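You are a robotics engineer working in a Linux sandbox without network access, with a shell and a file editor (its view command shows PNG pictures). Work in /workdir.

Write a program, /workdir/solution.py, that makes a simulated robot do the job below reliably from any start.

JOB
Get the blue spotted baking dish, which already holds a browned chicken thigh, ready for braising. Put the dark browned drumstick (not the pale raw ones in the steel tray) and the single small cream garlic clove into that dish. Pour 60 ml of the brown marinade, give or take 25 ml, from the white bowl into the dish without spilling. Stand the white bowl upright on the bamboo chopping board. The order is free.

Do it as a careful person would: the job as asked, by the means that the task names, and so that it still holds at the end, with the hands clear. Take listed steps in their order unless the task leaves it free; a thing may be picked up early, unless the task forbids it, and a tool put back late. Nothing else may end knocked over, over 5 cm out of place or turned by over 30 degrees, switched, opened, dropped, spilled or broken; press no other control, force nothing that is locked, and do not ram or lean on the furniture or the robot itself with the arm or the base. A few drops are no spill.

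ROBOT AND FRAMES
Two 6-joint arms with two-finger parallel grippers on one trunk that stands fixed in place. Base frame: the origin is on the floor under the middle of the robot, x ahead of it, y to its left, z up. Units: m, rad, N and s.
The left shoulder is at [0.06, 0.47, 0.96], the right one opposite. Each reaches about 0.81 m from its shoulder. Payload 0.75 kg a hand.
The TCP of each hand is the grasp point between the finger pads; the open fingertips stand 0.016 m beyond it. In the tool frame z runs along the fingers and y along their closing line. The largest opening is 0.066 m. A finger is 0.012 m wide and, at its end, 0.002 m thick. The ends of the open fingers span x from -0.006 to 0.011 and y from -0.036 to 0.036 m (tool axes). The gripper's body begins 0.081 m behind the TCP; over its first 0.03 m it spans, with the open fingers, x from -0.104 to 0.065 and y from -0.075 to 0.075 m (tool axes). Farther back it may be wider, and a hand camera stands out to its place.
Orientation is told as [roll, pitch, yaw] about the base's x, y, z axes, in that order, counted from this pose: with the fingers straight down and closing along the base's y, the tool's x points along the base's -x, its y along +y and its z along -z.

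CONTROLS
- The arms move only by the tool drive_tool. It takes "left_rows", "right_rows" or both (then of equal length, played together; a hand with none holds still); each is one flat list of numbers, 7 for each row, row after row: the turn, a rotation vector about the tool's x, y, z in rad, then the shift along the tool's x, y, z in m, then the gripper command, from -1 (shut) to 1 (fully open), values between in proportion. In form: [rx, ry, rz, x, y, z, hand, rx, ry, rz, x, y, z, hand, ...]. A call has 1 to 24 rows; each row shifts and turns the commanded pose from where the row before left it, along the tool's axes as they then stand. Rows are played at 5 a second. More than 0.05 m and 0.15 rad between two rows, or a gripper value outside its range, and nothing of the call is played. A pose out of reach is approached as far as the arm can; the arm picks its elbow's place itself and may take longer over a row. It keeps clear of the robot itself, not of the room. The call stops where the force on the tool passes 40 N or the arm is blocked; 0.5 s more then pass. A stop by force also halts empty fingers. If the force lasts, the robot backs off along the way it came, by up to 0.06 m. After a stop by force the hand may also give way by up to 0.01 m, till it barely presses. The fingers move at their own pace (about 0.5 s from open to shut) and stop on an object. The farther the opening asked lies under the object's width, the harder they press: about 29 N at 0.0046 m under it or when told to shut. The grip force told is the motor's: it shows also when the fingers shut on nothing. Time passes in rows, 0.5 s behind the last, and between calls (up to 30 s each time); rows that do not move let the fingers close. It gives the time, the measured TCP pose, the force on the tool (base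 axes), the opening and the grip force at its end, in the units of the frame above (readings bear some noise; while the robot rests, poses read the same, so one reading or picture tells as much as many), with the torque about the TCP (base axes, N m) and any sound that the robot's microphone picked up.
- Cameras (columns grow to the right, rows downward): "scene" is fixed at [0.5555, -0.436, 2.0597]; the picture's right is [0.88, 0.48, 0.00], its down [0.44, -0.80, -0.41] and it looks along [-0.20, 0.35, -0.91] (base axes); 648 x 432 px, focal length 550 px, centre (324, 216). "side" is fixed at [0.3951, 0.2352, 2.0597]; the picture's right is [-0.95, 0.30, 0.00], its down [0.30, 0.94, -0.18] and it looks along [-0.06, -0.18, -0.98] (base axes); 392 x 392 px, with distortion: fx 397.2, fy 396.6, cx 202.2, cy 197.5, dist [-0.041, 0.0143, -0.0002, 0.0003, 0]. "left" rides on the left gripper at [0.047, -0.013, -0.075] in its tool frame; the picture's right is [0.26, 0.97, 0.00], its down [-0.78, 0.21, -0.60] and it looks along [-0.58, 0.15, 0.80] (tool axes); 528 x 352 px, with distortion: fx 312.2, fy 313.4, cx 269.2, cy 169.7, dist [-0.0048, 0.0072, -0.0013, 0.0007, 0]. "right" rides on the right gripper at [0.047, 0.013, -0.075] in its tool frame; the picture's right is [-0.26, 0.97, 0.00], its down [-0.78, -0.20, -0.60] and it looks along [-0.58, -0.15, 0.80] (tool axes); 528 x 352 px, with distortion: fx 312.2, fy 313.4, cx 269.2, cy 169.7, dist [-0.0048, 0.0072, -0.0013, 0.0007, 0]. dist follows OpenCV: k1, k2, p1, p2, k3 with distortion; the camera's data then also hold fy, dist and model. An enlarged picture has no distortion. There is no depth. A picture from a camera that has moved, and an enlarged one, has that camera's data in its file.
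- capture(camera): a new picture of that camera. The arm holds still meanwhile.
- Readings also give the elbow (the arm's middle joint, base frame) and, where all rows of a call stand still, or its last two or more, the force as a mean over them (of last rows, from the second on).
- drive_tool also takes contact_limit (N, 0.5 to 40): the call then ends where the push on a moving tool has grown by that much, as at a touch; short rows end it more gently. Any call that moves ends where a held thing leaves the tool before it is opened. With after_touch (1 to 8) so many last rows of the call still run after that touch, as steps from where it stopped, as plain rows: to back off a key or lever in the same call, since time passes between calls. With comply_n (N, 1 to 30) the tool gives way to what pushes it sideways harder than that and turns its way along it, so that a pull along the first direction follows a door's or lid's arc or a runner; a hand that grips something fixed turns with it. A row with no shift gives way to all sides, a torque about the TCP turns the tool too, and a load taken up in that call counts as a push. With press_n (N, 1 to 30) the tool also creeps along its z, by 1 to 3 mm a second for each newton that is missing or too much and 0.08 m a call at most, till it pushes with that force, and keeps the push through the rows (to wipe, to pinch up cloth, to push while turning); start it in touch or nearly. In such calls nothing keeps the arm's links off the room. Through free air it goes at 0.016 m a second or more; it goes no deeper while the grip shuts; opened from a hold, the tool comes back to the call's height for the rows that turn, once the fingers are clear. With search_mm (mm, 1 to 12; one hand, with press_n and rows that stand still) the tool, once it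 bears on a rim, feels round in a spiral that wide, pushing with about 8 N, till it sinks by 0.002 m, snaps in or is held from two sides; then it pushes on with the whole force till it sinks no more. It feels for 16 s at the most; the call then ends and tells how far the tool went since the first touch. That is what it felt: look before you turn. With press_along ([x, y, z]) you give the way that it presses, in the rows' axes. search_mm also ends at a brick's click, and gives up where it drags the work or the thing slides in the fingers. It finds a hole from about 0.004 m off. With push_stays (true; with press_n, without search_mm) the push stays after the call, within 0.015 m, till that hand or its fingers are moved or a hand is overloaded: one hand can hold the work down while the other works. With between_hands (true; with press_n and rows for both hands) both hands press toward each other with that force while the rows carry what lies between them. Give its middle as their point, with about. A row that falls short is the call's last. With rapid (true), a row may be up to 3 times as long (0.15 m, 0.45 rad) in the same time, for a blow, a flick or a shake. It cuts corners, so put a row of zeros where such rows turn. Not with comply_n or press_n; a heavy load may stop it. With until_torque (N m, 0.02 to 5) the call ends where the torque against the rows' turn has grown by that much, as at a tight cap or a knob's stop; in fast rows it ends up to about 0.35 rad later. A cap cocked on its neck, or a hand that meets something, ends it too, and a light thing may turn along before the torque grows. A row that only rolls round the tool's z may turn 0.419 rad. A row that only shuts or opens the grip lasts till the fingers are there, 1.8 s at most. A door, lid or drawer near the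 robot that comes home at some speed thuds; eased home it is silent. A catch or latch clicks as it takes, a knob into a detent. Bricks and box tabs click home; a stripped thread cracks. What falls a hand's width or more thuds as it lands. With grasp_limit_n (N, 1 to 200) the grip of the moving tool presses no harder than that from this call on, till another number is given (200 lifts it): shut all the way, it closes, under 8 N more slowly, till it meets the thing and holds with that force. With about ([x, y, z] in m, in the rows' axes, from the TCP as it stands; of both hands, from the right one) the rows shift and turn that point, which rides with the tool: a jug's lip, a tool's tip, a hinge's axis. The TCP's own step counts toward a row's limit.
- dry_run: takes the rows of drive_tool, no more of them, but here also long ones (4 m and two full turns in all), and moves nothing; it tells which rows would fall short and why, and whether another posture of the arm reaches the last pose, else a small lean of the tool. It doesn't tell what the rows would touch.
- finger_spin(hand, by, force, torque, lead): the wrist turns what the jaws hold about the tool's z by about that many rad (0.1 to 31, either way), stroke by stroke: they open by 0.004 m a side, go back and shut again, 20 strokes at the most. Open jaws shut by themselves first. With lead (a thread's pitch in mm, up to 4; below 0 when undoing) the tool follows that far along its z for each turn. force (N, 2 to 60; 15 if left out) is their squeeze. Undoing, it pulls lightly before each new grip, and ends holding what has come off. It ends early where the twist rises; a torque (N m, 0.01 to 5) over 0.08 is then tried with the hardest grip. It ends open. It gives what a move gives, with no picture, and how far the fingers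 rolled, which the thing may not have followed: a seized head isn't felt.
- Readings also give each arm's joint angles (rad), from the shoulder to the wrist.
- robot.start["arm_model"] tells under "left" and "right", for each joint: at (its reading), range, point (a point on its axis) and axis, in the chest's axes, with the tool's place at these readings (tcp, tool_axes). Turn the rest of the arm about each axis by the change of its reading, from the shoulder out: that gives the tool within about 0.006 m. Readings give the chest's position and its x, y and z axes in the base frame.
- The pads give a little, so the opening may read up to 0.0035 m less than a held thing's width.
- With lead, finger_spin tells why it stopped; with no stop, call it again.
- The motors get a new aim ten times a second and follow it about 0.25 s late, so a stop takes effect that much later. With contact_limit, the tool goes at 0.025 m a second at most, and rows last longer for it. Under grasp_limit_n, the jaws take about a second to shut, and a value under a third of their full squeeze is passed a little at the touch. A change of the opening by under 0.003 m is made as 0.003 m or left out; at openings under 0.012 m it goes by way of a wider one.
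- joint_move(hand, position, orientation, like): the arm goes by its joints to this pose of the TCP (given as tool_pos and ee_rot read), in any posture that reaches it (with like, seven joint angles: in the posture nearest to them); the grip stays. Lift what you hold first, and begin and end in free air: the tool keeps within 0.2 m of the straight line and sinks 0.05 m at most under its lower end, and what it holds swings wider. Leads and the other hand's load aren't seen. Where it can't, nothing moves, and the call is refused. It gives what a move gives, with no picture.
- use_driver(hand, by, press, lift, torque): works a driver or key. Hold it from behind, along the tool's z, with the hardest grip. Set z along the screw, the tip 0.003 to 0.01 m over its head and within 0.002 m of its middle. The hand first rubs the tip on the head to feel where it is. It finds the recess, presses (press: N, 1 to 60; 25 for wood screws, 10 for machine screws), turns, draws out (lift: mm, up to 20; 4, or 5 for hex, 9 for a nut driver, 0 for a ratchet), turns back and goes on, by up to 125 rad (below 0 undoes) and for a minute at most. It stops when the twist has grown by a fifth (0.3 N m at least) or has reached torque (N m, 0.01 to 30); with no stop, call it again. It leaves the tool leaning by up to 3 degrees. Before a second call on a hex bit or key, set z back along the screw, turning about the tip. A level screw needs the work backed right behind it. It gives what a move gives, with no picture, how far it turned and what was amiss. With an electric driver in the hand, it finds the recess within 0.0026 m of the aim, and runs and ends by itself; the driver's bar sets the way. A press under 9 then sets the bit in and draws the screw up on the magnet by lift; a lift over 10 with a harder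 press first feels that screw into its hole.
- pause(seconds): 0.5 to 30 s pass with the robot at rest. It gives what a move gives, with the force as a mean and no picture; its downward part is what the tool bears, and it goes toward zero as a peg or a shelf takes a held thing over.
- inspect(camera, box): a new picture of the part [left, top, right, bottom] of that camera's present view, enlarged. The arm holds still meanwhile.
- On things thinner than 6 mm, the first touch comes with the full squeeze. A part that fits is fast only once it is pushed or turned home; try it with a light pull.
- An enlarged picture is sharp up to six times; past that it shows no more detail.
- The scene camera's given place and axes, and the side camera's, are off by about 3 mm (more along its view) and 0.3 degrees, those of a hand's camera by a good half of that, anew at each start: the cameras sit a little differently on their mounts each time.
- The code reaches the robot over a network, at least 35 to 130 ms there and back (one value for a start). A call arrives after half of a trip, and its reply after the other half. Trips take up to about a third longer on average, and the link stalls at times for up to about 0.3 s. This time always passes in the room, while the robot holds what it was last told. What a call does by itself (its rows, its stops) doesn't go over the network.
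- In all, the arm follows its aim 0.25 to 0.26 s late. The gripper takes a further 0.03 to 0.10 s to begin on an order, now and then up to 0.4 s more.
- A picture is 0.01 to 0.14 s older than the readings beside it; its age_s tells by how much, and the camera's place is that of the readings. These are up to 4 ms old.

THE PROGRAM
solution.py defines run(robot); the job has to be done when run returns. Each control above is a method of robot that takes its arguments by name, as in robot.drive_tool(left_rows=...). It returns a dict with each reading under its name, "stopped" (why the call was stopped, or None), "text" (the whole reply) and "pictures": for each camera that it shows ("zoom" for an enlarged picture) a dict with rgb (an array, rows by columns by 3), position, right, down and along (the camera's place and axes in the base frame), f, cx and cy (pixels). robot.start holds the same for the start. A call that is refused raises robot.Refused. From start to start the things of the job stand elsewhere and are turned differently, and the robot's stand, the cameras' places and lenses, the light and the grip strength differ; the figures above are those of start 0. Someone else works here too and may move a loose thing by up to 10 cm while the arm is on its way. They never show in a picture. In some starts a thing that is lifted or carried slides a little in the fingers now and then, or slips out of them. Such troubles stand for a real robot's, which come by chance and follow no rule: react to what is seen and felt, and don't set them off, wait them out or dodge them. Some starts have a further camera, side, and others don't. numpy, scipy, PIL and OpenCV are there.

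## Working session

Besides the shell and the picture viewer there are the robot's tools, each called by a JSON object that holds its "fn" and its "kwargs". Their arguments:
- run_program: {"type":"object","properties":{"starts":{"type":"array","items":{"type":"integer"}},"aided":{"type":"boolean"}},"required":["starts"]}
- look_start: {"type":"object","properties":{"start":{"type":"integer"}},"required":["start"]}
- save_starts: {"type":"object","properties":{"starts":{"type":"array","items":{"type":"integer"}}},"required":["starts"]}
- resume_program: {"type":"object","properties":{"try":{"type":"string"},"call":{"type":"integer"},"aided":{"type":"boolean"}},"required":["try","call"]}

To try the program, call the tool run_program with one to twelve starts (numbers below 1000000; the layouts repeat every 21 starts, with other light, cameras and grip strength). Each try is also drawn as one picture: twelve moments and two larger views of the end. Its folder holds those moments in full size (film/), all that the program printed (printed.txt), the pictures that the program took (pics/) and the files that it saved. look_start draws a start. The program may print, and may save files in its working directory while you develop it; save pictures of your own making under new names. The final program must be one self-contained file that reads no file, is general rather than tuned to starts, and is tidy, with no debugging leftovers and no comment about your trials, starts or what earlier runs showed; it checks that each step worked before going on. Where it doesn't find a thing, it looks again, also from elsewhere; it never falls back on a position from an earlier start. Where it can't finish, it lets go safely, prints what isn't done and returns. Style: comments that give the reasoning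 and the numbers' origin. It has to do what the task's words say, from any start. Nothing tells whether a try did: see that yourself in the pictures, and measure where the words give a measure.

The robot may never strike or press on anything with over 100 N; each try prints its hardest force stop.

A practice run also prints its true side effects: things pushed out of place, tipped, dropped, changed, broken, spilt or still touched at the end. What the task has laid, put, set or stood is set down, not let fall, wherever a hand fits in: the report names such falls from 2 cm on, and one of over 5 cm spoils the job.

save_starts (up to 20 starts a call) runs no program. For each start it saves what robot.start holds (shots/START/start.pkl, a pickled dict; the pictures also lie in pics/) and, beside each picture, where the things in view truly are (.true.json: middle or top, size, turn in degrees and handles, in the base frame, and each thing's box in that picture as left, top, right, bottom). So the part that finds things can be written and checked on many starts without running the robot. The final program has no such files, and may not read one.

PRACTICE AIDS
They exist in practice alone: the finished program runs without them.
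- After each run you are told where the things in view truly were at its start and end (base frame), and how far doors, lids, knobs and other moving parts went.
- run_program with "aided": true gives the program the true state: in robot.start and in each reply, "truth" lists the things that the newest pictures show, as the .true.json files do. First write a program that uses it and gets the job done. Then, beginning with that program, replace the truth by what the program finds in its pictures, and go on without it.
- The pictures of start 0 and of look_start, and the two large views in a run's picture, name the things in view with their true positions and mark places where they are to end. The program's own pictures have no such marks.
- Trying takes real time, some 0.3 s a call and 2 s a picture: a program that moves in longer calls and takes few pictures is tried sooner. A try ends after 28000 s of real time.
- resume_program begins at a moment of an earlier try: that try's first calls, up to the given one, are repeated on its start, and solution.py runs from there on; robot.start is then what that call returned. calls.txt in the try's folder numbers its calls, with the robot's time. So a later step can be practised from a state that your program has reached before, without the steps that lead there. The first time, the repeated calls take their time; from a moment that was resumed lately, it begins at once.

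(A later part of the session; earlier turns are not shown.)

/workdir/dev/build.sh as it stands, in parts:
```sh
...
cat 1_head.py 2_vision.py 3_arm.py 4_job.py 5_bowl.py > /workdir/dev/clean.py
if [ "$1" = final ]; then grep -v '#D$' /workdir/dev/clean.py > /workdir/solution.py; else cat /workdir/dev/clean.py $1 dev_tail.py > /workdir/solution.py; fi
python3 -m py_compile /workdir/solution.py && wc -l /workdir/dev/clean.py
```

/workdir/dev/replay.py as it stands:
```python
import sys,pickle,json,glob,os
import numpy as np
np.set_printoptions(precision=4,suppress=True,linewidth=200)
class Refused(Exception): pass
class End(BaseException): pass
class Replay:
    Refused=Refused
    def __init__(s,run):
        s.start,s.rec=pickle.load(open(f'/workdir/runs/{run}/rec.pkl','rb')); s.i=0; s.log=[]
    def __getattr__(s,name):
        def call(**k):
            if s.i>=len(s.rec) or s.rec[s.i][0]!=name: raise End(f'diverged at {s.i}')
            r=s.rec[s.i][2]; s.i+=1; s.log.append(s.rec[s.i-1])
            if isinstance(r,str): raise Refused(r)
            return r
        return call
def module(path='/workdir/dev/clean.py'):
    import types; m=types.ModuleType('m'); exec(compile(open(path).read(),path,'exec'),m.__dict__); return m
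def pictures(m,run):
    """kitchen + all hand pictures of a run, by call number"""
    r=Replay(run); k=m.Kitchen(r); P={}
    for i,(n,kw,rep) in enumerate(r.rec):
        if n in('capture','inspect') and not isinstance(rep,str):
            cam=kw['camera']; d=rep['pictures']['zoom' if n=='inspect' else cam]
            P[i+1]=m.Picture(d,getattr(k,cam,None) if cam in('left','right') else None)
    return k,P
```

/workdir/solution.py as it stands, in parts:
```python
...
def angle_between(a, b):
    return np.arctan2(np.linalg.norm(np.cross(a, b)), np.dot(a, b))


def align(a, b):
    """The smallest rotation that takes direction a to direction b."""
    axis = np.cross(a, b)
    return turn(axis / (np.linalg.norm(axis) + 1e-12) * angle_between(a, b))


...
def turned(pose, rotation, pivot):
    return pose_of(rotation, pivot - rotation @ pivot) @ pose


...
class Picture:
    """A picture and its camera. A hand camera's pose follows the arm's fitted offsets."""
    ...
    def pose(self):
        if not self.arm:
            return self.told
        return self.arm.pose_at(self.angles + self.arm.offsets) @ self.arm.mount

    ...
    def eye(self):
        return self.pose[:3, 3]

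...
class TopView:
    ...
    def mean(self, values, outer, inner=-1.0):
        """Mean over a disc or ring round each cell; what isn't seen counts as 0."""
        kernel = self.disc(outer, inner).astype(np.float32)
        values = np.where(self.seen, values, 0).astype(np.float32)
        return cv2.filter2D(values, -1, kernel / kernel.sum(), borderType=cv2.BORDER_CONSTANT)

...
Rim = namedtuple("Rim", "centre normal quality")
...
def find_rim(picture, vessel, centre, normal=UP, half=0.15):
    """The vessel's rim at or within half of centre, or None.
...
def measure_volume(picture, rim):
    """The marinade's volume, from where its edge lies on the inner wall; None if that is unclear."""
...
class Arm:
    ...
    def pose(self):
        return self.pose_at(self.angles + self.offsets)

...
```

{"fn": "run_program", "kwargs": {"starts": [136,137,138,139,140,141,142,143,144,145,146,147]}}

```text
start 136: the program ran to its end; ended at 185 s after 164 calls; force stops 0; side effects: none; picture: runs/030_start136/film.png
truly, at the start (base frame, m): browned chicken drumstick middle [0.53, -0.291, 0.94], turned -90.0 degrees; spotted baking dish middle [0.4, -0.1, 0.939], turned -105.0 degrees; garlic clove middle [0.37, -0.3, 0.924], turned -90.0 degrees; marinade bowl middle [0.419, 0.292, 0.934], turned 41.0 degrees; chopping board top [0.46, -0.13, 0.918], turned -90.0 degrees; browned chicken thigh middle [0.384, -0.06, 0.946], turned -90.0 degrees; bamboo chopping board middle [0.465, -0.131, 0.914], turned -92.0 degrees; oven temperature dial middle [0.243, 0.452, 0.806], turned to 0.0 degrees (shut 0.0, open 260.0); hob four zone key middle [0.579, 0.49, 0.906], slid to -0.0 (shut 0.0, open 0.002); hob three zone key middle [0.579, 0.53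, 0.906], slid to -0.0 (shut 0.0, open 0.002); hob two zone key middle [0.579, 0.57, 0.906], slid to -0.0 (shut 0.0, open 0.002); hob one zone key middle [0.579, 0.61, 0.906], slid to -0.0 (shut 0.0, open 0.002); rice cup middle [0.35, -0.56, 0.926], turned -90.0 degrees; hob plus key middle [0.579, 0.67, 0.906], slid to -0.0 (shut 0.0, open 0.002); hob minus key middle [0.579, 0.71, 0.906], slid to -0.0 (shut 0.0, open 0.002)
truly, at the end (base frame, m): browned chicken drumstick middle [0.428, -0.129, 0.947], turned -97.0 degrees; spotted baking dish middle [0.4, -0.1, 0.939], turned -105.0 degrees; garlic clove middle [0.38, -0.125, 0.931], turned -133.0 degrees; marinade bowl middle [0.558, 0.028, 0.952], turned 86.0 degrees; rice cup middle [0.35, -0.56, 0.926], turned -90.0 degrees; oven temperature dial middle [0.243, 0.452, 0.806], turned to 0.0 degrees (shut 0.0, open 260.0); hob four zone key middle [0.579, 0.49, 0.906], slid to -0.0 (shut 0.0, open 0.002); hob three zone key middle [0.579, 0.53, 0.906], slid to -0.0 (shut 0.0, open 0.002); kitchen scale middle [0.42, -0.74, 0.909], turned -90.0 degrees; hob two zone key middle [0.579, 0.57, 0.906], slid to -0.0 (shut 0.0, open 0.002); hob one zone key middle [0.579, 0.61, 0.906], slid to -0.0 (shut 0.0, open 0.002); kitchen scale tare button middle [0.334, -0.795, 0.919], slid to -0.0 (shut 0.0, open 0.002); hob plus key middle [0.579, 0.67, 0.906], slid to -0.0 (shut 0.0, open 0.002); lime middle [0.637, -0.633, 0.93], turned -92.0 degrees; lime middle [0.659, -0.595, 0.929], turned -92.0 degrees; hob minus key middle [0.579, 0.71, 0.906], slid to -0.0 (shut 0.0, open 0.002)
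truly, parts that move: oven temperature dial turns from 0 (shut) to 260 (open) degrees: 0 at the start, 0 to 0 on the way, 0 at the end; hob four zone key slides from 0 (shut) to 2 (open) mm: -0 at the start, -0 to -0 on the way, -0 at the end; hob three zone key slides from 0 (shut) to 2 (open) mm: -0 at the start, -0 to -0 on the way, -0 at the end; hob two zone key slides from 0 (shut) to 2 (open) mm: -0 at the start, -0 to -0 on the way, -0 at the end; hob one zone key slides from 0 (shut) to 2 (open) mm: -0 at the start, -0 to -0 on the way, -0 at the end; hob plus key slides from 0 (shut) to 2 (open) mm: -0 at the start, -0 to -0 on the way, -0 at the end; hob minus key slides from 0 (shut) to 2 (open) mm: -0 at the start, -0 to -0 on the way, -0 at the end; top drawer slides from 0 (shut) to 475 (open) mm: 0 at the start, 0 to 0 on the way, 0 at the end
Done, with 52 ml of marinade.

start 137: the program ran to its end; ended at 273 s after 231 calls; force stops 0; side effects: none; picture: runs/030_start137/film.png
truly, at the start (base frame, m): browned chicken drumstick middle [0.58, -0.241, 0.94], turned -90.0 degrees; spotted baking dish middle [0.45, -0.05, 0.939], turned -105.0 degrees; garlic clove middle [0.42, -0.25, 0.924], turned -90.0 degrees; marinade bowl middle [0.404, 0.346, 0.934], turned 11.0 degrees; chopping board top [0.51, -0.08, 0.918], turned -90.0 degrees; browned chicken thigh middle [0.434, -0.011, 0.946], turned -90.0 degrees; kitchen scale tare button middle [0.384, -0.745, 0.919], slid to -0.0 (shut 0.0, open 0.002); mug middle [0.42, -0.88, 0.947], turned -60.0 degrees; kitchen scale middle [0.47, -0.69, 0.909], turned -90.0 degrees; rice cup middle [0.4, -0.51, 0.926], turned -90.0 degrees; bamboo chopping board middle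 [0.515, -0.082, 0.914], turned -92.0 degrees; mug middle [0.43, -1.01, 0.947], turned -150.0 degrees
truly, at the end (base frame, m): browned chicken drumstick middle [0.465, -0.08, 0.947], turned -91.0 degrees; spotted baking dish middle [0.45, -0.05, 0.939], turned -105.0 degrees; garlic clove middle [0.389, -0.08, 0.93], turned -129.0 degrees; marinade bowl middle [0.616, 0.077, 0.952], turned 58.0 degrees; chopping board top [0.51, -0.08, 0.918], turned -90.0 degrees; rice cup middle [0.4, -0.51, 0.926], turned -90.0 degrees; oven temperature dial middle [0.293, 0.502, 0.806], turned to 0.0 degrees (shut 0.0, open 260.0); kitchen scale middle [0.47, -0.69, 0.909], turned -90.0 degrees; kitchen scale tare button middle [0.384, -0.745, 0.919], slid to -0.0 (shut 0.0, open 0.002)
truly, parts that move: kitchen scale tare button slides from 0 (shut) to 2 (open) mm: -0 at the start, -0 to -0 on the way, -0 at the end; oven temperature dial turns from 0 (shut) to 260 (open) degrees: 0 at the start, 0 to 0 on the way, 0 at the end; top drawer slides from 0 (shut) to 475 (open) mm: 0 at the start, 0 to 0 on the way, 0 at the end; crockery cupboard door turns from 0 (shut) to 94 (open) degrees: 0 at the start, 0 to 0 on the way, 0 at the end; second drawer slides from 0 (shut) to 475 (open) mm: 0 at the start, 0 to 0 on the way, 0 at the end; hob four zone key slides from 0 (shut) to 2 (open) mm: -0 at the start, -0 to -0 on the way, -0 at the end; hob three zone key slides from 0 (shut) to 2 (open) mm: -0 at the start, -0 to -0 on the way, -0 at the end; hob two zone key slides from 0 (shut) to 2 (open) mm: -0 at the start, -0 to -0 on the way, -0 at the end
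the bowl has slid in the fingers
Done, with 59 ml of marinade.

start 138: the program ran to its end; ended at 189 s after 164 calls; force stops 0; side effects: none; picture: runs/030_start138/film.png
truly, at the start (base frame, m): browned chicken drumstick middle [0.58, -0.241, 0.94], turned -90.0 degrees; spotted baking dish middle [0.45, -0.05, 0.939], turned -105.0 degrees; garlic clove middle [0.42, -0.25, 0.924], turned -90.0 degrees; marinade bowl middle [0.456, 0.375, 0.934], turned -125.0 degrees; chopping board top [0.51, -0.08, 0.918], turned -90.0 degrees; browned chicken thigh middle [0.434, -0.011, 0.946], turned -90.0 degrees; bamboo chopping board middle [0.515, -0.082, 0.914], turned -92.0 degrees; oven temperature dial middle [0.293, 0.502, 0.806], turned to 0.0 degrees (shut 0.0, open 260.0); rice cup middle [0.4, -0.51, 0.926], turned -90.0 degrees; hob four zone key middle [0.629, 0.54, 0.906], slid to -0.0 (shut 0.0, open 0.002); hob three zone key middle [0.629, 0.58, 0.906], slid to -0.0 (shut 0.0, open 0.002); hob two zone key middle [0.629, 0.62, 0.906], slid to -0.0 (shut 0.0, open 0.002)
truly, at the end (base frame, m): browned chicken drumstick middle [0.472, -0.08, 0.947], turned -93.0 degrees; spotted baking dish middle [0.45, -0.05, 0.939], turned -105.0 degrees; garlic clove middle [0.385, -0.078, 0.931], turned -101.0 degrees; marinade bowl middle [0.61, 0.074, 0.952], turned -89.0 degrees; chopping board top [0.51, -0.08, 0.918], turned -90.0 degrees; rice cup middle [0.4, -0.51, 0.926], turned -90.0 degrees; oven temperature dial middle [0.293, 0.502, 0.806], turned to 0.0 degrees (shut 0.0, open 260.0); kitchen scale middle [0.47, -0.69, 0.909], turned -90.0 degrees; kitchen scale tare button middle [0.384, -0.745, 0.919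], slid to -0.0 (shut 0.0, open 0.002); hob four zone key middle [0.629, 0.54, 0.906], slid to -0.0 (shut 0.0, open 0.002); hob three zone key middle [0.629, 0.58, 0.906], slid to -0.0 (shut 0.0, open 0.002); hob two zone key middle [0.629, 0.62, 0.906], slid to -0.0 (shut 0.0, open 0.002)
truly, parts that move: oven temperature dial turns from 0 (shut) to 260 (open) degrees: 0 at the start, 0 to 0 on the way, 0 at the end; hob four zone key slides from 0 (shut) to 2 (open) mm: -0 at the start, -0 to -0 on the way, -0 at the end; hob three zone key slides from 0 (shut) to 2 (open) mm: -0 at the start, -0 to -0 on the way, -0 at the end; hob two zone key slides from 0 (shut) to 2 (open) mm: -0 at the start, -0 to -0 on the way, -0 at the end; top drawer slides from 0 (shut) to 475 (open) mm: 0 at the start, 0 to 0 on the way, 0 at the end; second drawer slides from 0 (shut) to 475 (open) mm: 0 at the start, 0 to 0 on the way, 0 at the end; hob one zone key slides from 0 (shut) to 2 (open) mm: -0 at the start, -0 to -0 on the way, -0 at the end; hob plus key slides from 0 (shut) to 2 (open) mm: -0 at the start, -0 to -0 on the way, -0 at the end
Done, with 58 ml of marinade.

start 139: the program ran to its end; ended at 200 s after 164 calls; force stops 0; side effects: none; picture: runs/030_start139/film.png
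truly, at the start (base frame, m): browned chicken drumstick middle [0.53, -0.291, 0.94], turned -90.0 degrees; spotted baking dish middle [0.4, -0.1, 0.939], turned -105.0 degrees; garlic clove middle [0.37, -0.3, 0.924], turned -90.0 degrees; marinade bowl middle [0.373, 0.232, 0.934], turned 164.0 degrees; chopping board top [0.46, -0.13, 0.918], turned -90.0 degrees; browned chicken thigh middle [0.384, -0.061, 0.946], turned -90.0 degrees; bamboo chopping board middle [0.465, -0.132, 0.914], turned -92.0 degrees; oven temperature dial middle [0.243, 0.452, 0.806], turned to 0.0 degrees (shut 0.0, open 260.0); hob four zone key middle [0.579, 0.49, 0.906], slid to -0.0 (shut 0.0, open 0.002); hob three zone key middle [0.579, 0.53, 0.906], slid to -0.0 (shut 0.0, open 0.002); hob two zone key middle [0.579, 0.57, 0.906], slid to -0.0 (shut 0.0, open 0.002); hob one zone key middle [0.579, 0.61, 0.906], slid to -0.0 (shut 0.0, open 0.002); rice cup middle [0.35, -0.56, 0.926], turned -90.0 degrees; hob plus key middle [0.579, 0.67, 0.906], slid to -0.0 (shut 0.0, open 0.002); hob minus key middle [0.579, 0.71, 0.906], slid to -0.0 (shut 0.0, open 0.002)
truly, at the end (base frame, m): browned chicken drumstick middle [0.421, -0.131, 0.947], turned -85.0 degrees; spotted baking dish middle [0.4, -0.1, 0.939], turned -105.0 degrees; garlic clove middle [0.344, -0.142, 0.931], turned -89.0 degrees; marinade bowl middle [0.574, 0.021, 0.952], turned -135.0 degrees; chopping board top [0.46, -0.13, 0.918], turned -90.0 degrees; rice cup middle [0.35, -0.56, 0.926], turned -90.0 degrees; oven temperature dial middle [0.243, 0.452, 0.806], turned to 0.0 degrees (shut 0.0, open 260.0); hob four zone key middle [0.579, 0.49, 0.906], slid to -0.0 (shut 0.0, open 0.002); hob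 three zone key middle [0.579, 0.53, 0.906], slid to -0.0 (shut 0.0, open 0.002); kitchen scale middle [0.42, -0.74, 0.909], turned -90.0 degrees; hob two zone key middle [0.579, 0.57, 0.906], slid to -0.0 (shut 0.0, open 0.002); kitchen scale tare button middle [0.334, -0.795, 0.919], slid to -0.0 (shut 0.0, open 0.002); hob one zone key middle [0.579, 0.61, 0.906], slid to -0.0 (shut 0.0, open 0.002); hob plus key middle [0.579, 0.67, 0.906], slid to -0.0 (shut 0.0, open 0.002)
truly, parts that move: oven temperature dial turns from 0 (shut) to 260 (open) degrees: 0 at the start, 0 to 0 on the way, 0 at the end; hob four zone key slides from 0 (shut) to 2 (open) mm: -0 at the start, -0 to -0 on the way, -0 at the end; hob three zone key slides from 0 (shut) to 2 (open) mm: -0 at the start, -0 to -0 on the way, -0 at the end; hob two zone key slides from 0 (shut) to 2 (open) mm: -0 at the start, -0 to -0 on the way, -0 at the end; hob one zone key slides from 0 (shut) to 2 (open) mm: -0 at the start, -0 to -0 on the way, -0 at the end; hob plus key slides from 0 (shut) to 2 (open) mm: -0 at the start, -0 to -0 on the way, -0 at the end; hob minus key slides from 0 (shut) to 2 (open) mm: -0 at the start, -0 to -0 on the way, -0 at the end; top drawer slides from 0 (shut) to 475 (open) mm: 0 at the start, 0 to 0 on the way, 0 at the end
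Done, with 60 ml of marinade.

start 140: the program ran to its end; ended at 201 s after 171 calls; force stops 0; side effects: none; picture: runs/030_start140/film.png
truly, at the start (base frame, m): browned chicken drumstick middle [0.58, -0.241, 0.94], turned -90.0 degrees; spotted baking dish middle [0.45, -0.05, 0.939], turned -105.0 degrees; garlic clove middle [0.42, -0.25, 0.924], turned -90.0 degrees; marinade bowl middle [0.486, 0.337, 0.934], turned -84.0 degrees; chopping board top [0.51, -0.08, 0.918], turned -90.0 degrees; browned chicken thigh middle [0.434, -0.011, 0.946], turned -90.0 degrees; bamboo chopping board middle [0.515, -0.082, 0.914], turned -92.0 degrees; rice cup middle [0.4, -0.51, 0.926], turned -90.0 degrees
truly, at the end (base frame, m): browned chicken drumstick middle [0.461, -0.075, 0.947], turned -87.0 degrees; spotted baking dish middle [0.45, -0.05, 0.939], turned -105.0 degrees; garlic clove middle [0.375, -0.062, 0.931], turned -81.0 degrees; marinade bowl middle [0.616, 0.074, 0.952], turned -35.0 degrees; chopping board top [0.51, -0.08, 0.918], turned -90.0 degrees; rice cup middle [0.4, -0.51, 0.926], turned -90.0 degrees; oven temperature dial middle [0.293, 0.502, 0.806], turned to 0.0 degrees (shut 0.0, open 260.0); kitchen scale middle [0.47, -0.69, 0.909], turned -90.0 degrees; kitchen scale tare button middle [0.384, -0.745, 0.919], slid to -0.0 (shut 0.0, open 0.002); hob four zone key middle [0.629, 0.54, 0.906], slid to -0.0 (shut 0.0, open 0.002); hob three zone key middle [0.629, 0.58, 0.906], slid to -0.0 (shut 0.0, open 0.002); hob two zone key middle [0.629, 0.62, 0.906], slid to -0.0 (shut 0.0, open 0.002)
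truly, parts that move: oven temperature dial turns from 0 (shut) to 260 (open) degrees: 0 at the start, 0 to 0 on the way, 0 at the end; hob four zone key slides from 0 (shut) to 2 (open) mm: -0 at the start, -0 to -0 on the way, -0 at the end; hob three zone key slides from 0 (shut) to 2 (open) mm: -0 at the start, -0 to -0 on the way, -0 at the end; hob two zone key slides from 0 (shut) to 2 (open) mm: -0 at the start, -0 to -0 on the way, -0 at the end; top drawer slides from 0 (shut) to 475 (open) mm: 0 at the start, 0 to 0 on the way, 0 at the end; crockery cupboard door turns from 0 (shut) to 94 (open) degrees: 0 at the start, 0 to 0 on the way, 0 at the end; second drawer slides from 0 (shut) to 475 (open) mm: 0 at the start, 0 to 0 on the way, 0 at the end; hob one zone key slides from 0 (shut) to 2 (open) mm: -0 at the start, -0 to -0 on the way, -0 at the end
Done, with 62 ml of marinade.

start 141: the program ran to its end; ended at 195 s after 175 calls; force stops 0; side effects: none; picture: runs/030_start141/film.png
truly, at the start (base frame, m): browned chicken drumstick middle [0.58, -0.191, 0.94], turned -90.0 degrees; spotted baking dish middle [0.45, 0.0, 0.939], turned -105.0 degrees; garlic clove middle [0.42, -0.2, 0.924], turned -90.0 degrees; marinade bowl middle [0.414, 0.412, 0.934], turned 76.0 degrees; chopping board top [0.51, -0.03, 0.918], turned -90.0 degrees; kitchen scale tare button middle [0.384, -0.695, 0.919], slid to -0.0 (shut 0.0, open 0.002); browned chicken thigh middle [0.434, 0.039, 0.946], turned -90.0 degrees; mug middle [0.42, -0.83, 0.947], turned -60.0 degrees; kitchen scale middle [0.47, -0.64, 0.909], turned -90.0 degrees; rice cup middle [0.4, -0.46, 0.926], turned -90.0 degrees; bamboo chopping board middle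 [0.515, -0.032, 0.914], turned -92.0 degrees; mug middle [0.43, -0.96, 0.947], turned -150.0 degrees
truly, at the end (base frame, m): browned chicken drumstick middle [0.473, -0.03, 0.947], turned -88.0 degrees; spotted baking dish middle [0.45, 0.0, 0.939], turned -105.0 degrees; garlic clove middle [0.383, -0.037, 0.931], turned -102.0 degrees; marinade bowl middle [0.616, 0.128, 0.952], turned 121.0 degrees; chopping board top [0.51, -0.03, 0.918], turned -90.0 degrees; rice cup middle [0.4, -0.46, 0.926], turned -90.0 degrees; kitchen scale tare button middle [0.384, -0.695, 0.919], slid to -0.0 (shut 0.0, open 0.002); kitchen scale middle [0.47, -0.64, 0.909], turned -90.0 degrees; oven temperature dial middle [0.293, 0.552, 0.806], turned to 0.0 degrees (shut 0.0, open 260.0); mug middle [0.42, -0.83, 0.947], turned -60.0 degrees; hob four zone key middle [0.629, 0.59, 0.906], slid to -0.0 (shut 0.0, open 0.002)
truly, parts that move: kitchen scale tare button slides from 0 (shut) to 2 (open) mm: -0 at the start, -0 to -0 on the way, -0 at the end; oven temperature dial turns from 0 (shut) to 260 (open) degrees: 0 at the start, 0 to 0 on the way, 0 at the end; hob four zone key slides from 0 (shut) to 2 (open) mm: -0 at the start, -0 to -0 on the way, -0 at the end; hob three zone key slides from 0 (shut) to 2 (open) mm: -0 at the start, -0 to -0 on the way, -0 at the end; top drawer slides from 0 (shut) to 475 (open) mm: 0 at the start, 0 to 0 on the way, 0 at the end; crockery cupboard door turns from 0 (shut) to 94 (open) degrees: 0 at the start, 0 to 0 on the way, 0 at the end; hob two zone key slides from 0 (shut) to 2 (open) mm: -0 at the start, -0 to -0 on the way, -0 at the end; hob one zone key slides from 0 (shut) to 2 (open) mm: -0 at the start, -0 to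 -0 on the way, -0 at the end
Done, with 54 ml of marinade.

start 142: the program ran to its end; ended at 209 s after 164 calls; force stops 0; side effects: none; picture: runs/030_start142/film.png
truly, at the start (base frame, m): browned chicken drumstick middle [0.58, -0.241, 0.94], turned -90.0 degrees; spotted baking dish middle [0.45, -0.05, 0.939], turned -105.0 degrees; garlic clove middle [0.42, -0.25, 0.924], turned -90.0 degrees; marinade bowl middle [0.445, 0.303, 0.934], turned -14.0 degrees; chopping board top [0.51, -0.08, 0.918], turned -90.0 degrees; browned chicken thigh middle [0.434, -0.01, 0.946], turned -90.0 degrees; bamboo chopping board middle [0.515, -0.081, 0.914], turned -92.0 degrees; oven temperature dial middle [0.293, 0.502, 0.806], turned to 0.0 degrees (shut 0.0, open 260.0); rice cup middle [0.4, -0.51, 0.926], turned -90.0 degrees; hob four zone key middle [0.629, 0.54, 0.906], slid to -0.0 (shut 0.0, open 0.002); hob three zone key middle [0.629, 0.58, 0.906], slid to -0.0 (shut 0.0, open 0.002); hob two zone key middle [0.629, 0.62, 0.906], slid to -0.0 (shut 0.0, open 0.002)
truly, at the end (base frame, m): browned chicken drumstick middle [0.465, -0.076, 0.947], turned -86.0 degrees; spotted baking dish middle [0.45, -0.05, 0.939], turned -105.0 degrees; garlic clove middle [0.378, -0.061, 0.931], turned -82.0 degrees; marinade bowl middle [0.616, 0.076, 0.952], turned 41.0 degrees; chopping board top [0.51, -0.08, 0.918], turned -90.0 degrees; rice cup middle [0.4, -0.51, 0.926], turned -90.0 degrees; oven temperature dial middle [0.293, 0.502, 0.806], turned to 0.0 degrees (shut 0.0, open 260.0); kitchen scale middle [0.47, -0.69, 0.909], turned -90.0 degrees; kitchen scale tare button middle [0.384, -0.745, 0.919], slid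 to -0.0 (shut 0.0, open 0.002); hob four zone key middle [0.629, 0.54, 0.906], slid to -0.0 (shut 0.0, open 0.002); hob three zone key middle [0.629, 0.58, 0.906], slid to -0.0 (shut 0.0, open 0.002); hob two zone key middle [0.629, 0.62, 0.906], slid to -0.0 (shut 0.0, open 0.002)
truly, parts that move: oven temperature dial turns from 0 (shut) to 260 (open) degrees: 0 at the start, 0 to 0 on the way, 0 at the end; hob four zone key slides from 0 (shut) to 2 (open) mm: -0 at the start, -0 to -0 on the way, -0 at the end; hob three zone key slides from 0 (shut) to 2 (open) mm: -0 at the start, -0 to -0 on the way, -0 at the end; hob two zone key slides from 0 (shut) to 2 (open) mm: -0 at the start, -0 to -0 on the way, -0 at the end; top drawer slides from 0 (shut) to 475 (open) mm: 0 at the start, 0 to 0 on the way, 0 at the end; second drawer slides from 0 (shut) to 475 (open) mm: 0 at the start, 0 to 0 on the way, 0 at the end; hob one zone key slides from 0 (shut) to 2 (open) mm: -0 at the start, -0 to -0 on the way, -0 at the end; kitchen scale tare button slides from 0 (shut) to 2 (open) mm: -0 at the start, -0 to -0 on the way, -0 at the end
Done, with 49 ml of marinade.

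start 143: the program ran to its end; ended at 211 s after 170 calls; force stops 0; side effects: none; picture: runs/030_start143/film.png
truly, at the start (base frame, m): browned chicken drumstick middle [0.58, -0.241, 0.94], turned -90.0 degrees; spotted baking dish middle [0.45, -0.05, 0.939], turned -105.0 degrees; garlic clove middle [0.42, -0.25, 0.924], turned -90.0 degrees; marinade bowl middle [0.402, 0.325, 0.934], turned -8.0 degrees; chopping board top [0.51, -0.08, 0.918], turned -90.0 degrees; kitchen scale tare button middle [0.384, -0.745, 0.919], slid to -0.0 (shut 0.0, open 0.002); mug middle [0.42, -0.88, 0.947], turned -60.0 degrees; kitchen scale middle [0.47, -0.69, 0.909], turned -90.0 degrees; rice cup middle [0.4, -0.51, 0.926], turned -90.0 degrees; oven temperature dial middle [0.293, 0.502, 0.806], turned to 0.0 degrees (shut 0.0, open 260.0); hob four zone key middle [0.629, 0.54, 0.906], slid to -0.0 (shut 0.0, open 0.002); hob three zone key middle [0.629, 0.58, 0.906], slid to -0.0 (shut 0.0, open 0.002); hob two zone key middle [0.629, 0.62, 0.906], slid to -0.0 (shut 0.0, open 0.002); mug middle [0.43, -1.01, 0.947], turned -150.0 degrees
truly, at the end (base frame, m): browned chicken drumstick middle [0.46, -0.074, 0.947], turned -88.0 degrees; spotted baking dish middle [0.45, -0.05, 0.939], turned -105.0 degrees; garlic clove middle [0.379, -0.075, 0.931], turned -65.0 degrees; marinade bowl middle [0.615, 0.074, 0.952], turned 41.0 degrees; rice cup middle [0.4, -0.51, 0.926], turned -90.0 degrees; oven temperature dial middle [0.293, 0.502, 0.806], turned to 0.0 degrees (shut 0.0, open 260.0); kitchen scale middle [0.47, -0.69, 0.909], turned -90.0 degrees; kitchen scale tare button middle [0.384, -0.745, 0.919], slid to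 -0.0 (shut 0.0, open 0.002); hob four zone key middle [0.629, 0.54, 0.906], slid to -0.0 (shut 0.0, open 0.002); hob three zone key middle [0.629, 0.58, 0.906], slid to -0.0 (shut 0.0, open 0.002); hob two zone key middle [0.629, 0.62, 0.906], slid to -0.0 (shut 0.0, open 0.002)
truly, parts that move: kitchen scale tare button slides from 0 (shut) to 2 (open) mm: -0 at the start, -0 to -0 on the way, -0 at the end; oven temperature dial turns from 0 (shut) to 260 (open) degrees: 0 at the start, 0 to 0 on the way, 0 at the end; hob four zone key slides from 0 (shut) to 2 (open) mm: -0 at the start, -0 to -0 on the way, -0 at the end; hob three zone key slides from 0 (shut) to 2 (open) mm: -0 at the start, -0 to -0 on the way, -0 at the end; hob two zone key slides from 0 (shut) to 2 (open) mm: -0 at the start, -0 to -0 on the way, -0 at the end; top drawer slides from 0 (shut) to 475 (open) mm: 0 at the start, 0 to 0 on the way, 0 at the end; crockery cupboard door turns from 0 (shut) to 94 (open) degrees: 0 at the start, 0 to 0 on the way, 0 at the end; second drawer slides from 0 (shut) to 475 (open) mm: 0 at the start, 0 to 0 on the way, 0 at the end
Done, with 56 ml of marinade.

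start 144: the program ran to its end; ended at 185 s after 161 calls; force stops 0; side effects: none; picture: runs/030_start144/film.png
truly, at the start (base frame, m): browned chicken drumstick middle [0.53, -0.241, 0.94], turned -90.0 degrees; spotted baking dish middle [0.4, -0.05, 0.939], turned -105.0 degrees; garlic clove middle [0.37, -0.25, 0.924], turned -90.0 degrees; marinade bowl middle [0.393, 0.362, 0.934], turned 66.0 degrees; chopping board top [0.46, -0.08, 0.918], turned -90.0 degrees; browned chicken thigh middle [0.384, -0.011, 0.946], turned -90.0 degrees; bamboo chopping board middle [0.465, -0.082, 0.914], turned -92.0 degrees; rice cup middle [0.35, -0.51, 0.926], turned -90.0 degrees; marinated chicken thigh middle [0.609, 0.269, 0.919]
truly, at the end (base frame, m): browned chicken drumstick middle [0.409, -0.075, 0.947], turned -86.0 degrees; spotted baking dish middle [0.4, -0.05, 0.939], turned -105.0 degrees; garlic clove middle [0.426, -0.121, 0.931], turned -83.0 degrees; marinade bowl middle [0.562, 0.074, 0.952], turned 115.0 degrees; chopping board top [0.46, -0.08, 0.918], turned -90.0 degrees; rice cup middle [0.35, -0.51, 0.926], turned -90.0 degrees; kitchen scale middle [0.42, -0.69, 0.909], turned -90.0 degrees; oven temperature dial middle [0.243, 0.502, 0.806], turned to 0.0 degrees (shut 0.0, open 260.0); kitchen scale tare button middle [0.334, -0.745, 0.919], slid to -0.0 (shut 0.0, open 0.002); hob four zone key middle [0.579, 0.54, 0.906], slid to -0.0 (shut 0.0, open 0.002); hob three zone key middle [0.579, 0.58, 0.906], slid to -0.0 (shut 0.0, open 0.002); hob two zone key middle [0.579, 0.62, 0.906], slid to -0.0 (shut 0.0, open 0.002); hob one zone key middle [0.579, 0.66, 0.906], slid to -0.0 (shut 0.0,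 open 0.002); lime middle [0.637, -0.583, 0.93], turned -92.0 degrees; lime middle [0.659, -0.545, 0.929], turned -92.0 degrees; marinated chicken thigh middle [0.609, 0.269, 0.919]
truly, parts that move: oven temperature dial turns from 0 (shut) to 260 (open) degrees: 0 at the start, 0 to 0 on the way, 0 at the end; hob four zone key slides from 0 (shut) to 2 (open) mm: -0 at the start, -0 to -0 on the way, -0 at the end; hob three zone key slides from 0 (shut) to 2 (open) mm: -0 at the start, -0 to -0 on the way, -0 at the end; hob two zone key slides from 0 (shut) to 2 (open) mm: -0 at the start, -0 to -0 on the way, -0 at the end; hob one zone key slides from 0 (shut) to 2 (open) mm: -0 at the start, -0 to -0 on the way, -0 at the end; top drawer slides from 0 (shut) to 475 (open) mm: 0 at the start, 0 to 0 on the way, 0 at the end; hob plus key slides from 0 (shut) to 2 (open) mm: -0 at the start, -0 to -0 on the way, -0 at the end; hob minus key slides from 0 (shut) to 2 (open) mm: -0 at the start, -0 to -0 on the way, -0 at the end
Done, with 51 ml of marinade.

start 145: the program ran to its end; ended at 196 s after 166 calls; force stops 0; side effects: none; picture: runs/030_start145/film.png
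truly, at the start (base frame, m): browned chicken drumstick middle [0.53, -0.241, 0.94], turned -90.0 degrees; spotted baking dish middle [0.4, -0.05, 0.939], turned -105.0 degrees; garlic clove middle [0.37, -0.25, 0.924], turned -90.0 degrees; marinade bowl middle [0.427, 0.307, 0.934], turned -4.0 degrees; chopping board top [0.46, -0.08, 0.918], turned -90.0 degrees; browned chicken thigh middle [0.384, -0.01, 0.946], turned -90.0 degrees; bamboo chopping board middle [0.465, -0.081, 0.914], turned -92.0 degrees; rice cup middle [0.35, -0.51, 0.926], turned -90.0 degrees
truly, at the end (base frame, m): browned chicken drumstick middle [0.413, -0.073, 0.947], turned -85.0 degrees; spotted baking dish middle [0.4, -0.05, 0.939], turned -105.0 degrees; garlic clove middle [0.42, -0.13, 0.931], turned -81.0 degrees; marinade bowl middle [0.563, 0.07, 0.952], turned 60.0 degrees; chopping board top [0.46, -0.08, 0.918], turned -90.0 degrees; rice cup middle [0.35, -0.51, 0.926], turned -90.0 degrees; kitchen scale middle [0.42, -0.69, 0.909], turned -90.0 degrees; oven temperature dial middle [0.243, 0.502, 0.806], turned to 0.0 degrees (shut 0.0, open 260.0); kitchen scale tare button middle [0.334, -0.745, 0.919], slid to -0.0 (shut 0.0, open 0.002); hob four zone key middle [0.579, 0.54, 0.906], slid to -0.0 (shut 0.0, open 0.002); hob two zone key middle [0.579, 0.62, 0.906], slid to -0.0 (shut 0.0, open 0.002); hob one zone key middle [0.579, 0.66, 0.906], slid to -0.0 (shut 0.0, open 0.002); lime middle [0.637, -0.583, 0.93], turned -92.0 degrees; lime middle [0.659, -0.545, 0.929], turned -92.0 degrees; marinated chicken thigh middle [0.609, 0.269, 0.919]
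truly, parts that move: oven temperature dial turns from 0 (shut) to 260 (open) degrees: 0 at the start, 0 to 0 on the way, 0 at the end; hob four zone key slides from 0 (shut) to 2 (open) mm: -0 at the start, -0 to -0 on the way, -0 at the end; hob two zone key slides from 0 (shut) to 2 (open) mm: -0 at the start, -0 to -0 on the way, -0 at the end; hob one zone key slides from 0 (shut) to 2 (open) mm: -0 at the start, -0 to -0 on the way, -0 at the end; top drawer slides from 0 (shut) to 475 (open) mm: 0 at the start, 0 to 0 on the way, 0 at the end; crockery cupboard door turns from 0 (shut) to 94 (open) degrees: 0 at the start, 0 to 0 on the way, 0 at the end; hob plus key slides from 0 (shut) to 2 (open) mm: -0 at the start, -0 to -0 on the way, -0 at the end; hob three zone key slides from 0 (shut) to 2 (open) mm: -0 at the start, -0 to -0 on the way, -0 at the end
Done, with 58 ml of marinade.

start 146: the program ran to its end; ended at 187 s after 164 calls; force stops 0; side effects: none; picture: runs/030_start146/film.png
truly, at the start (base frame, m): browned chicken drumstick middle [0.53, -0.191, 0.94], turned -90.0 degrees; spotted baking dish middle [0.4, 0.0, 0.939], turned -105.0 degrees; garlic clove middle [0.37, -0.2, 0.924], turned -90.0 degrees; marinade bowl middle [0.354, 0.308, 0.934], turned -167.0 degrees; chopping board top [0.46, -0.03, 0.918], turned -90.0 degrees; browned chicken thigh middle [0.384, 0.039, 0.946], turned -90.0 degrees; bamboo chopping board middle [0.465, -0.032, 0.914], turned -92.0 degrees; rice cup middle [0.35, -0.46, 0.926], turned -90.0 degrees
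truly, at the end (base frame, m): browned chicken drumstick middle [0.415, -0.022, 0.947], turned -86.0 degrees; spotted baking dish middle [0.4, 0.0, 0.939], turned -105.0 degrees; garlic clove middle [0.414, -0.076, 0.931], turned -89.0 degrees; marinade bowl middle [0.567, 0.125, 0.952], turned -167.0 degrees; chopping board top [0.46, -0.03, 0.918], turned -90.0 degrees; rice cup middle [0.35, -0.46, 0.926], turned -90.0 degrees; kitchen scale middle [0.42, -0.64, 0.909], turned -90.0 degrees; kitchen scale tare button middle [0.334, -0.695, 0.919], slid to -0.0 (shut 0.0, open 0.002); oven temperature dial middle [0.243, 0.552, 0.806], turned to 0.0 degrees (shut 0.0, open 260.0); hob four zone key middle [0.579, 0.59, 0.906], slid to -0.0 (shut 0.0, open 0.002); lime middle [0.637, -0.533, 0.93], turned -92.0 degrees; hob three zone key middle [0.579, 0.63, 0.906], slid to -0.0 (shut 0.0, open 0.002); mug middle [0.37, -0.83, 0.947], turned -60.0 degrees; marinated chicken thigh middle [0.609, 0.319, 0.919]; lime middle [0.659, -0.495, 0.929], turned -92.0 degrees; red onion middle [0.654, -0.58, 0.934], turned -92.0 degrees
truly, parts that move: oven temperature dial turns from 0 (shut) to 260 (open) degrees: 0 at the start, 0 to 0 on the way, 0 at the end; hob four zone key slides from 0 (shut) to 2 (open) mm: -0 at the start, -0 to -0 on the way, -0 at the end; hob three zone key slides from 0 (shut) to 2 (open) mm: -0 at the start, -0 to -0 on the way, -0 at the end; top drawer slides from 0 (shut) to 475 (open) mm: 0 at the start, 0 to 0 on the way, 0 at the end; hob two zone key slides from 0 (shut) to 2 (open) mm: -0 at the start, -0 to -0 on the way, -0 at the end; hob one zone key slides from 0 (shut) to 2 (open) mm: -0 at the start, -0 to -0 on the way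, -0 at the end; second drawer slides from 0 (shut) to 475 (open) mm: 0 at the start, 0 to 0 on the way, 0 at the end; kitchen scale tare button slides from 0 (shut) to 2 (open) mm: -0 at the start, -0 to -0 on the way, -0 at the end
Done, with 56 ml of marinade.

start 147: the program ran to its end; ended at 200 s after 167 calls; force stops 0; side effects: none; picture: runs/030_start147/film.png
truly, at the start (base frame, m): browned chicken drumstick middle [0.58, -0.191, 0.94], turned -90.0 degrees; spotted baking dish middle [0.45, 0.0, 0.939], turned -105.0 degrees; garlic clove middle [0.42, -0.2, 0.924], turned -90.0 degrees; marinade bowl middle [0.407, 0.343, 0.934], turned 171.0 degrees; chopping board top [0.51, -0.03, 0.918], turned -90.0 degrees; browned chicken thigh middle [0.434, 0.039, 0.946], turned -90.0 degrees; kitchen scale tare button middle [0.384, -0.695, 0.919], slid to -0.0 (shut 0.0, open 0.002); mug middle [0.42, -0.83, 0.947], turned -60.0 degrees; kitchen scale middle [0.47, -0.64, 0.909], turned -90.0 degrees; rice cup middle [0.4, -0.46, 0.926], turned -90.0 degrees; bamboo chopping board middle [0.515, -0.032, 0.914], turned -92.0 degrees; mug middle [0.43, -0.96, 0.947], turned -150.0 degrees
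truly, at the end (base frame, m): browned chicken drumstick middle [0.466, -0.028, 0.947], turned -88.0 degrees; spotted baking dish middle [0.45, 0.0, 0.939], turned -105.0 degrees; garlic clove middle [0.383, -0.031, 0.931], turned -113.0 degrees; marinade bowl middle [0.614, 0.124, 0.952], turned -122.0 degrees; chopping board top [0.51, -0.03, 0.918], turned -90.0 degrees; rice cup middle [0.4, -0.46, 0.926], turned -90.0 degrees; kitchen scale tare button middle [0.384, -0.695, 0.919], slid to -0.0 (shut 0.0, open 0.002); kitchen scale middle [0.47, -0.64, 0.909], turned -90.0 degrees; mug middle [0.42, -0.83, 0.947], turned -60.0 degrees; hob four zone key middle [0.629, 0.59, 0.906], slid to -0.0 (shut 0.0, open 0.002); hob three zone key middle [0.629, 0.63, 0.906], slid to -0.0 (shut 0.0, open 0.002)
truly, parts that move: kitchen scale tare button slides from 0 (shut) to 2 (open) mm: -0 at the start, -0 to -0 on the way, -0 at the end; oven temperature dial turns from 0 (shut) to 260 (open) degrees: 0 at the start, 0 to 0 on the way, 0 at the end; hob four zone key slides from 0 (shut) to 2 (open) mm: -0 at the start, -0 to -0 on the way, -0 at the end; hob three zone key slides from 0 (shut) to 2 (open) mm: -0 at the start, -0 to -0 on the way, -0 at the end; top drawer slides from 0 (shut) to 475 (open) mm: 0 at the start, 0 to 0 on the way, 0 at the end; crockery cupboard door turns from 0 (shut) to 94 (open) degrees: 0 at the start, 0 to 0 on the way, 0 at the end; second drawer slides from 0 (shut) to 475 (open) mm: 0 at the start, 0 to 0 on the way, 0 at the end; hob two zone key slides from 0 (shut) to 2 (open) mm: -0 at the start, -0 to -0 on the way, -0 at the end
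Done, with 55 ml of marinade.
```

```bash
cd /workdir; cat dev/v3.py; ls runs/030_start137; ls runs/030_start137/film; ls runs/030_start137/pics | head -40; ls runs/030_start137/pics | wc -l; sed -n 1,20p runs/030_start137/calls.txt | cut -c1-200; cat runs/030_start137/pics/$(ls runs/030_start137/pics | grep zoom.json | head -1)
```

```text
# standing-bowl volumes (right camera) before and after, by replay with the run's own program
import sys,re,glob,numpy as np
from replay import *
for d in sorted(glob.glob(f'/workdir/runs/{sys.argv[1]}_start*')):
    run=d.split('/')[-1]; src=open(d+'/solution.py').read().split('# ======== development only')[0]; open('/tmp/r.py','w').write(src)
    m=module('/tmp/r.py'); r=Replay(run); out=[]
    old=m.Kitchen.note
    def note(self,picture,vessel,rim,old=old):
        old(self,picture,vessel,rim)
        if vessel is m.BOWL and picture.arm.side=='right': out.append(m.measure_volume(picture,rim))
    m.Kitchen.note=note; m.print=lambda *a,**k:None
    try: m.run(r)
    except End as e: print(e)
    print(run,np.round(out),'standing difference %.0f'%(np.mean(out[:2])-out[-1]))
calls.txt
film
film.png
pics
printed.txt
solution.py
00_0s.png
01_17s.png
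02_36s.png
03_60s.png
04_79s.png
05_96s.png
06_115s.png
07_136s.png
08_162s.png
09_202s.png
10_240s.png
11_273s.png
000_left.json
000_left.png
000_right.json
000_right.png
000_scene.json
000_scene.png
000_side.json
000_side.png
002_side.json
002_side.png
005_zoom.json
005_zoom.png
006_right.json
006_right.png
008_zoom.json
008_zoom.png
009_right.json
009_right.png
012_zoom.json
012_zoom.png
013_right.json
013_right.png
015_zoom.json
015_zoom.png
018_right.json
018_right.png
020_right.json
020_right.png
022_zoom.json
022_zoom.png
025_side.json
025_side.png
027_right.json
027_right.png
031_right.json
031_right.png
041_zoom.json
041_zoom.png
051_zoom.json
051_zoom.png
194
1 2.0 s joint_move
2 2.1 s capture
3 5.6 s joint_move
4 5.6 s inspect
5 5.8 s capture
6 7.4 s joint_move
7 7.6 s inspect
8 7.8 s capture
9 11.3 s joint_move
10 11.3 s inspect
11 11.4 s capture
12 13.2 s joint_move
13 13.3 s inspect
14 16.8 s joint_move
15 16.9 s capture
16 19.1 s joint_move
17 19.2 s capture
18 20.9 s joint_move
19 21.0 s inspect
20 23.9 s joint_move
{"position": [0.4244, -0.0734, 1.2772], "right": [0.7537, -0.6527, -0.0768], "down": [-0.6501, -0.7233, -0.2328], "along": [0.0965, 0.2254, -0.9695], "f": 363.2, "cx": 234.8, "cy": 142.0, "age_s": 0.038}
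```

View /workdir/runs/030_start137/film.png

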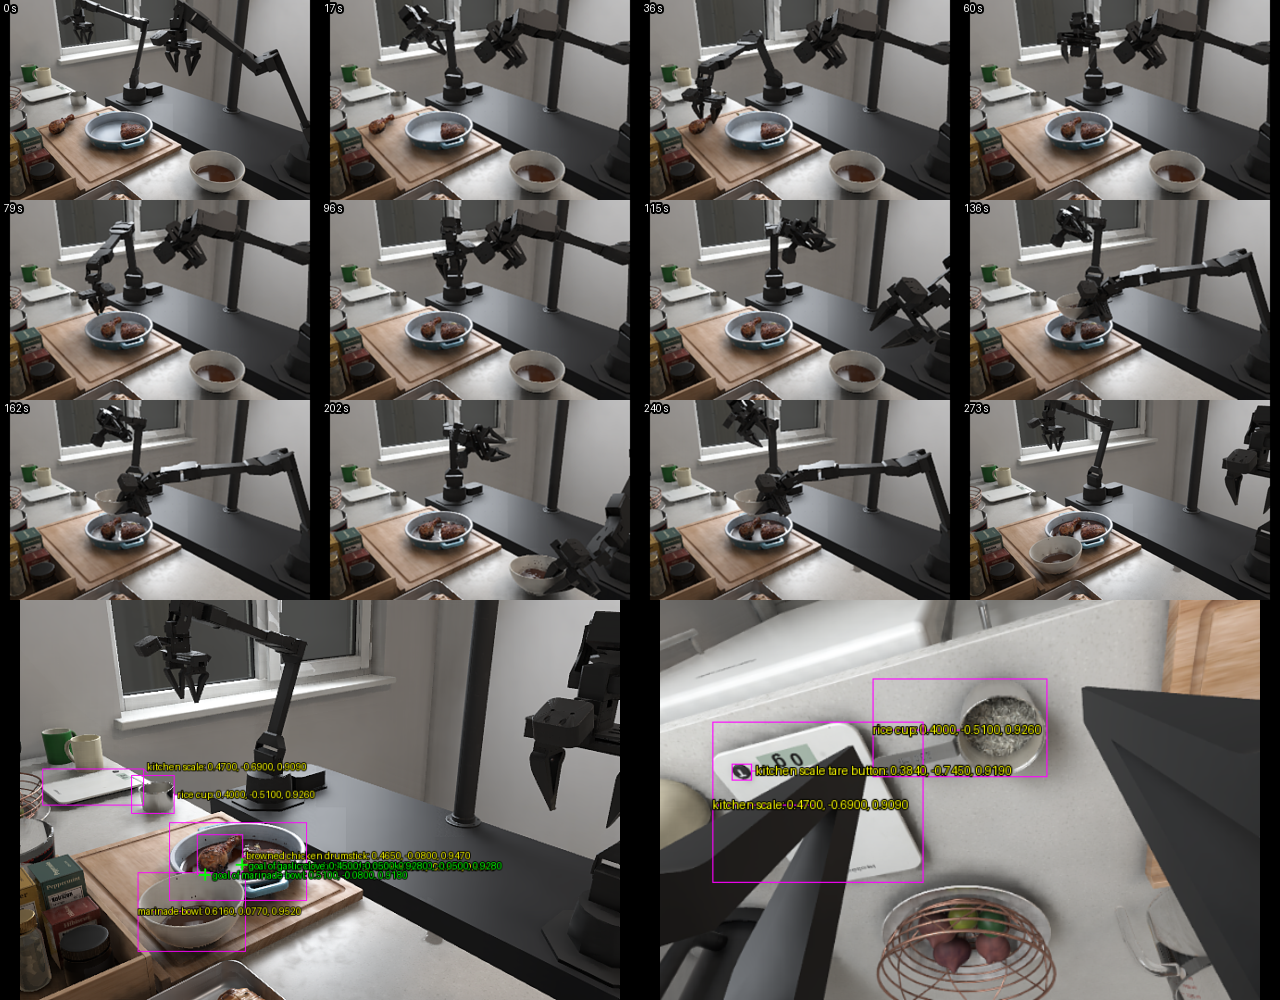

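```bash
cd /workdir/dev; cat > v4.py <<'E'
# standing-bowl volume before and after, from the saved pictures of a final-file run; plus montage of the end
import sys,glob,json,re,numpy as np,cv2,importlib.util
from PIL import Image
spec=importlib.util.spec_from_file_location('s','/workdir/solution.py'); m=importlib.util.module_from_spec(spec); spec.loader.exec_module(m)
def load(p):
    d=json.load(open(p[:-4]+'.json')); d['rgb']=np.array(Image.open(p).convert('RGB')); return d
def standing(p,z):
    d=load(p); pic=m.Picture(d); h,w=d['rgb'].shape[:2]
    ray=pic.pose[:3,:3]@np.array([(w/2-d['cx'])/d['f'],(h/2-d['cy'])/d['f'],1]); c=pic.eye+ray*(z-pic.eye[2])/ray[2]
    rim=m.find_rim(pic,m.BOWL,c,m.UP,0.06)
    if not rim or rim.quality<0.65 or abs(rim.centre[2]-z)>0.03 or m.angle_between(rim.normal,m.UP)>0.2: return None
    R=m.align(rim.normal,m.UP); pic.told=m.turned(pic.told,R,rim.centre)
    return m.measure_volume(pic,m.Rim(rim.centre,m.UP,rim.quality))
tiles=[]
for d in sorted(glob.glob(f'/workdir/runs/{sys.argv[1]}_start*')):
    zs=sorted(glob.glob(d+'/pics/*_zoom.png'))
    before=[]
    for p in zs:
        if json.load(open(p[:-4]+'.json'))['position'][2]<1.0: continue
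        try: v=standing(p,0.968)
        except Exception as e: v=None
        if v: before.append(v)
        if len(before)>=5: break
    after=standing(zs[-1],0.986)
    said=open(d+'/printed.txt').read().strip().splitlines()[-1]
    print(d.split('/')[-1],np.round(before),'after %.0f'%after,'difference %.0f (first five) %.0f (4th,5th)'%(np.median(before)-after,np.mean(before[3:5])-after),'|',said)
    a=cv2.resize(cv2.imread(zs[-1]),(250,170)); f=cv2.imread(sorted(glob.glob(d+'/film/*.png'))[-1]); H,W=f.shape[:2]
    f=cv2.resize(f[int(H*.42):,:int(W*.75)],(330,170))
    cv2.putText(a,d.split('start')[-1],(3,16),0,0.6,(0,255,255),2)
    tiles.append(np.hstack([a,f]))
while len(tiles)%3: tiles.append(0*tiles[0])
cv2.imwrite('v.png',np.vstack([np.hstack(tiles[i:i+3]) for i in range(0,len(tiles),3)]))
E
python3 v4.py 030
```

```text
030_start136 [139. 136. 138. 140. 140.] after 81 difference 58 (first five) 59 (4th,5th) | Done, with 52 ml of marinade.
030_start137 [138. 138. 135. 139. 139.] after 71 difference 66 (first five) 68 (4th,5th) | Done, with 59 ml of marinade.
030_start138 [129. 128. 127. 128. 129.] after 64 difference 64 (first five) 65 (4th,5th) | Done, with 58 ml of marinade.
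030_start139 [148. 147. 148. 151. 150.] after 85 difference 63 (first five) 66 (4th,5th) | Done, with 60 ml of marinade.
030_start140 [152. 149. 152. 152. 152.] after 89 difference 63 (first five) 63 (4th,5th) | Done, with 62 ml of marinade.
030_start141 [156. 154. 155. 156. 155.] after 86 difference 70 (first five) 70 (4th,5th) | Done, with 54 ml of marinade.
030_start142 [141. 140. 138. 145. 147.] after 87 difference 54 (first five) 59 (4th,5th) | Done, with 49 ml of marinade.
030_start143 [113. 113. 112. 115. 117.] after 55 difference 58 (first five) 61 (4th,5th) | Done, with 56 ml of marinade.
030_start144 [160. 156. 160. 161. 162.] after 100 difference 60 (first five) 61 (4th,5th) | Done, with 51 ml of marinade.
030_start145 [123. 123. 122. 126. 126.] after 64 difference 59 (first five) 62 (4th,5th) | Done, with 58 ml of marinade.
030_start146 [145. 142. 143. 147. 148.] after 85 difference 59 (first five) 62 (4th,5th) | Done, with 56 ml of marinade.
030_start147 [116. 117. 113. 119. 119.] after 56 difference 61 (first five) 63 (4th,5th) | Done, with 55 ml of marinade.
```

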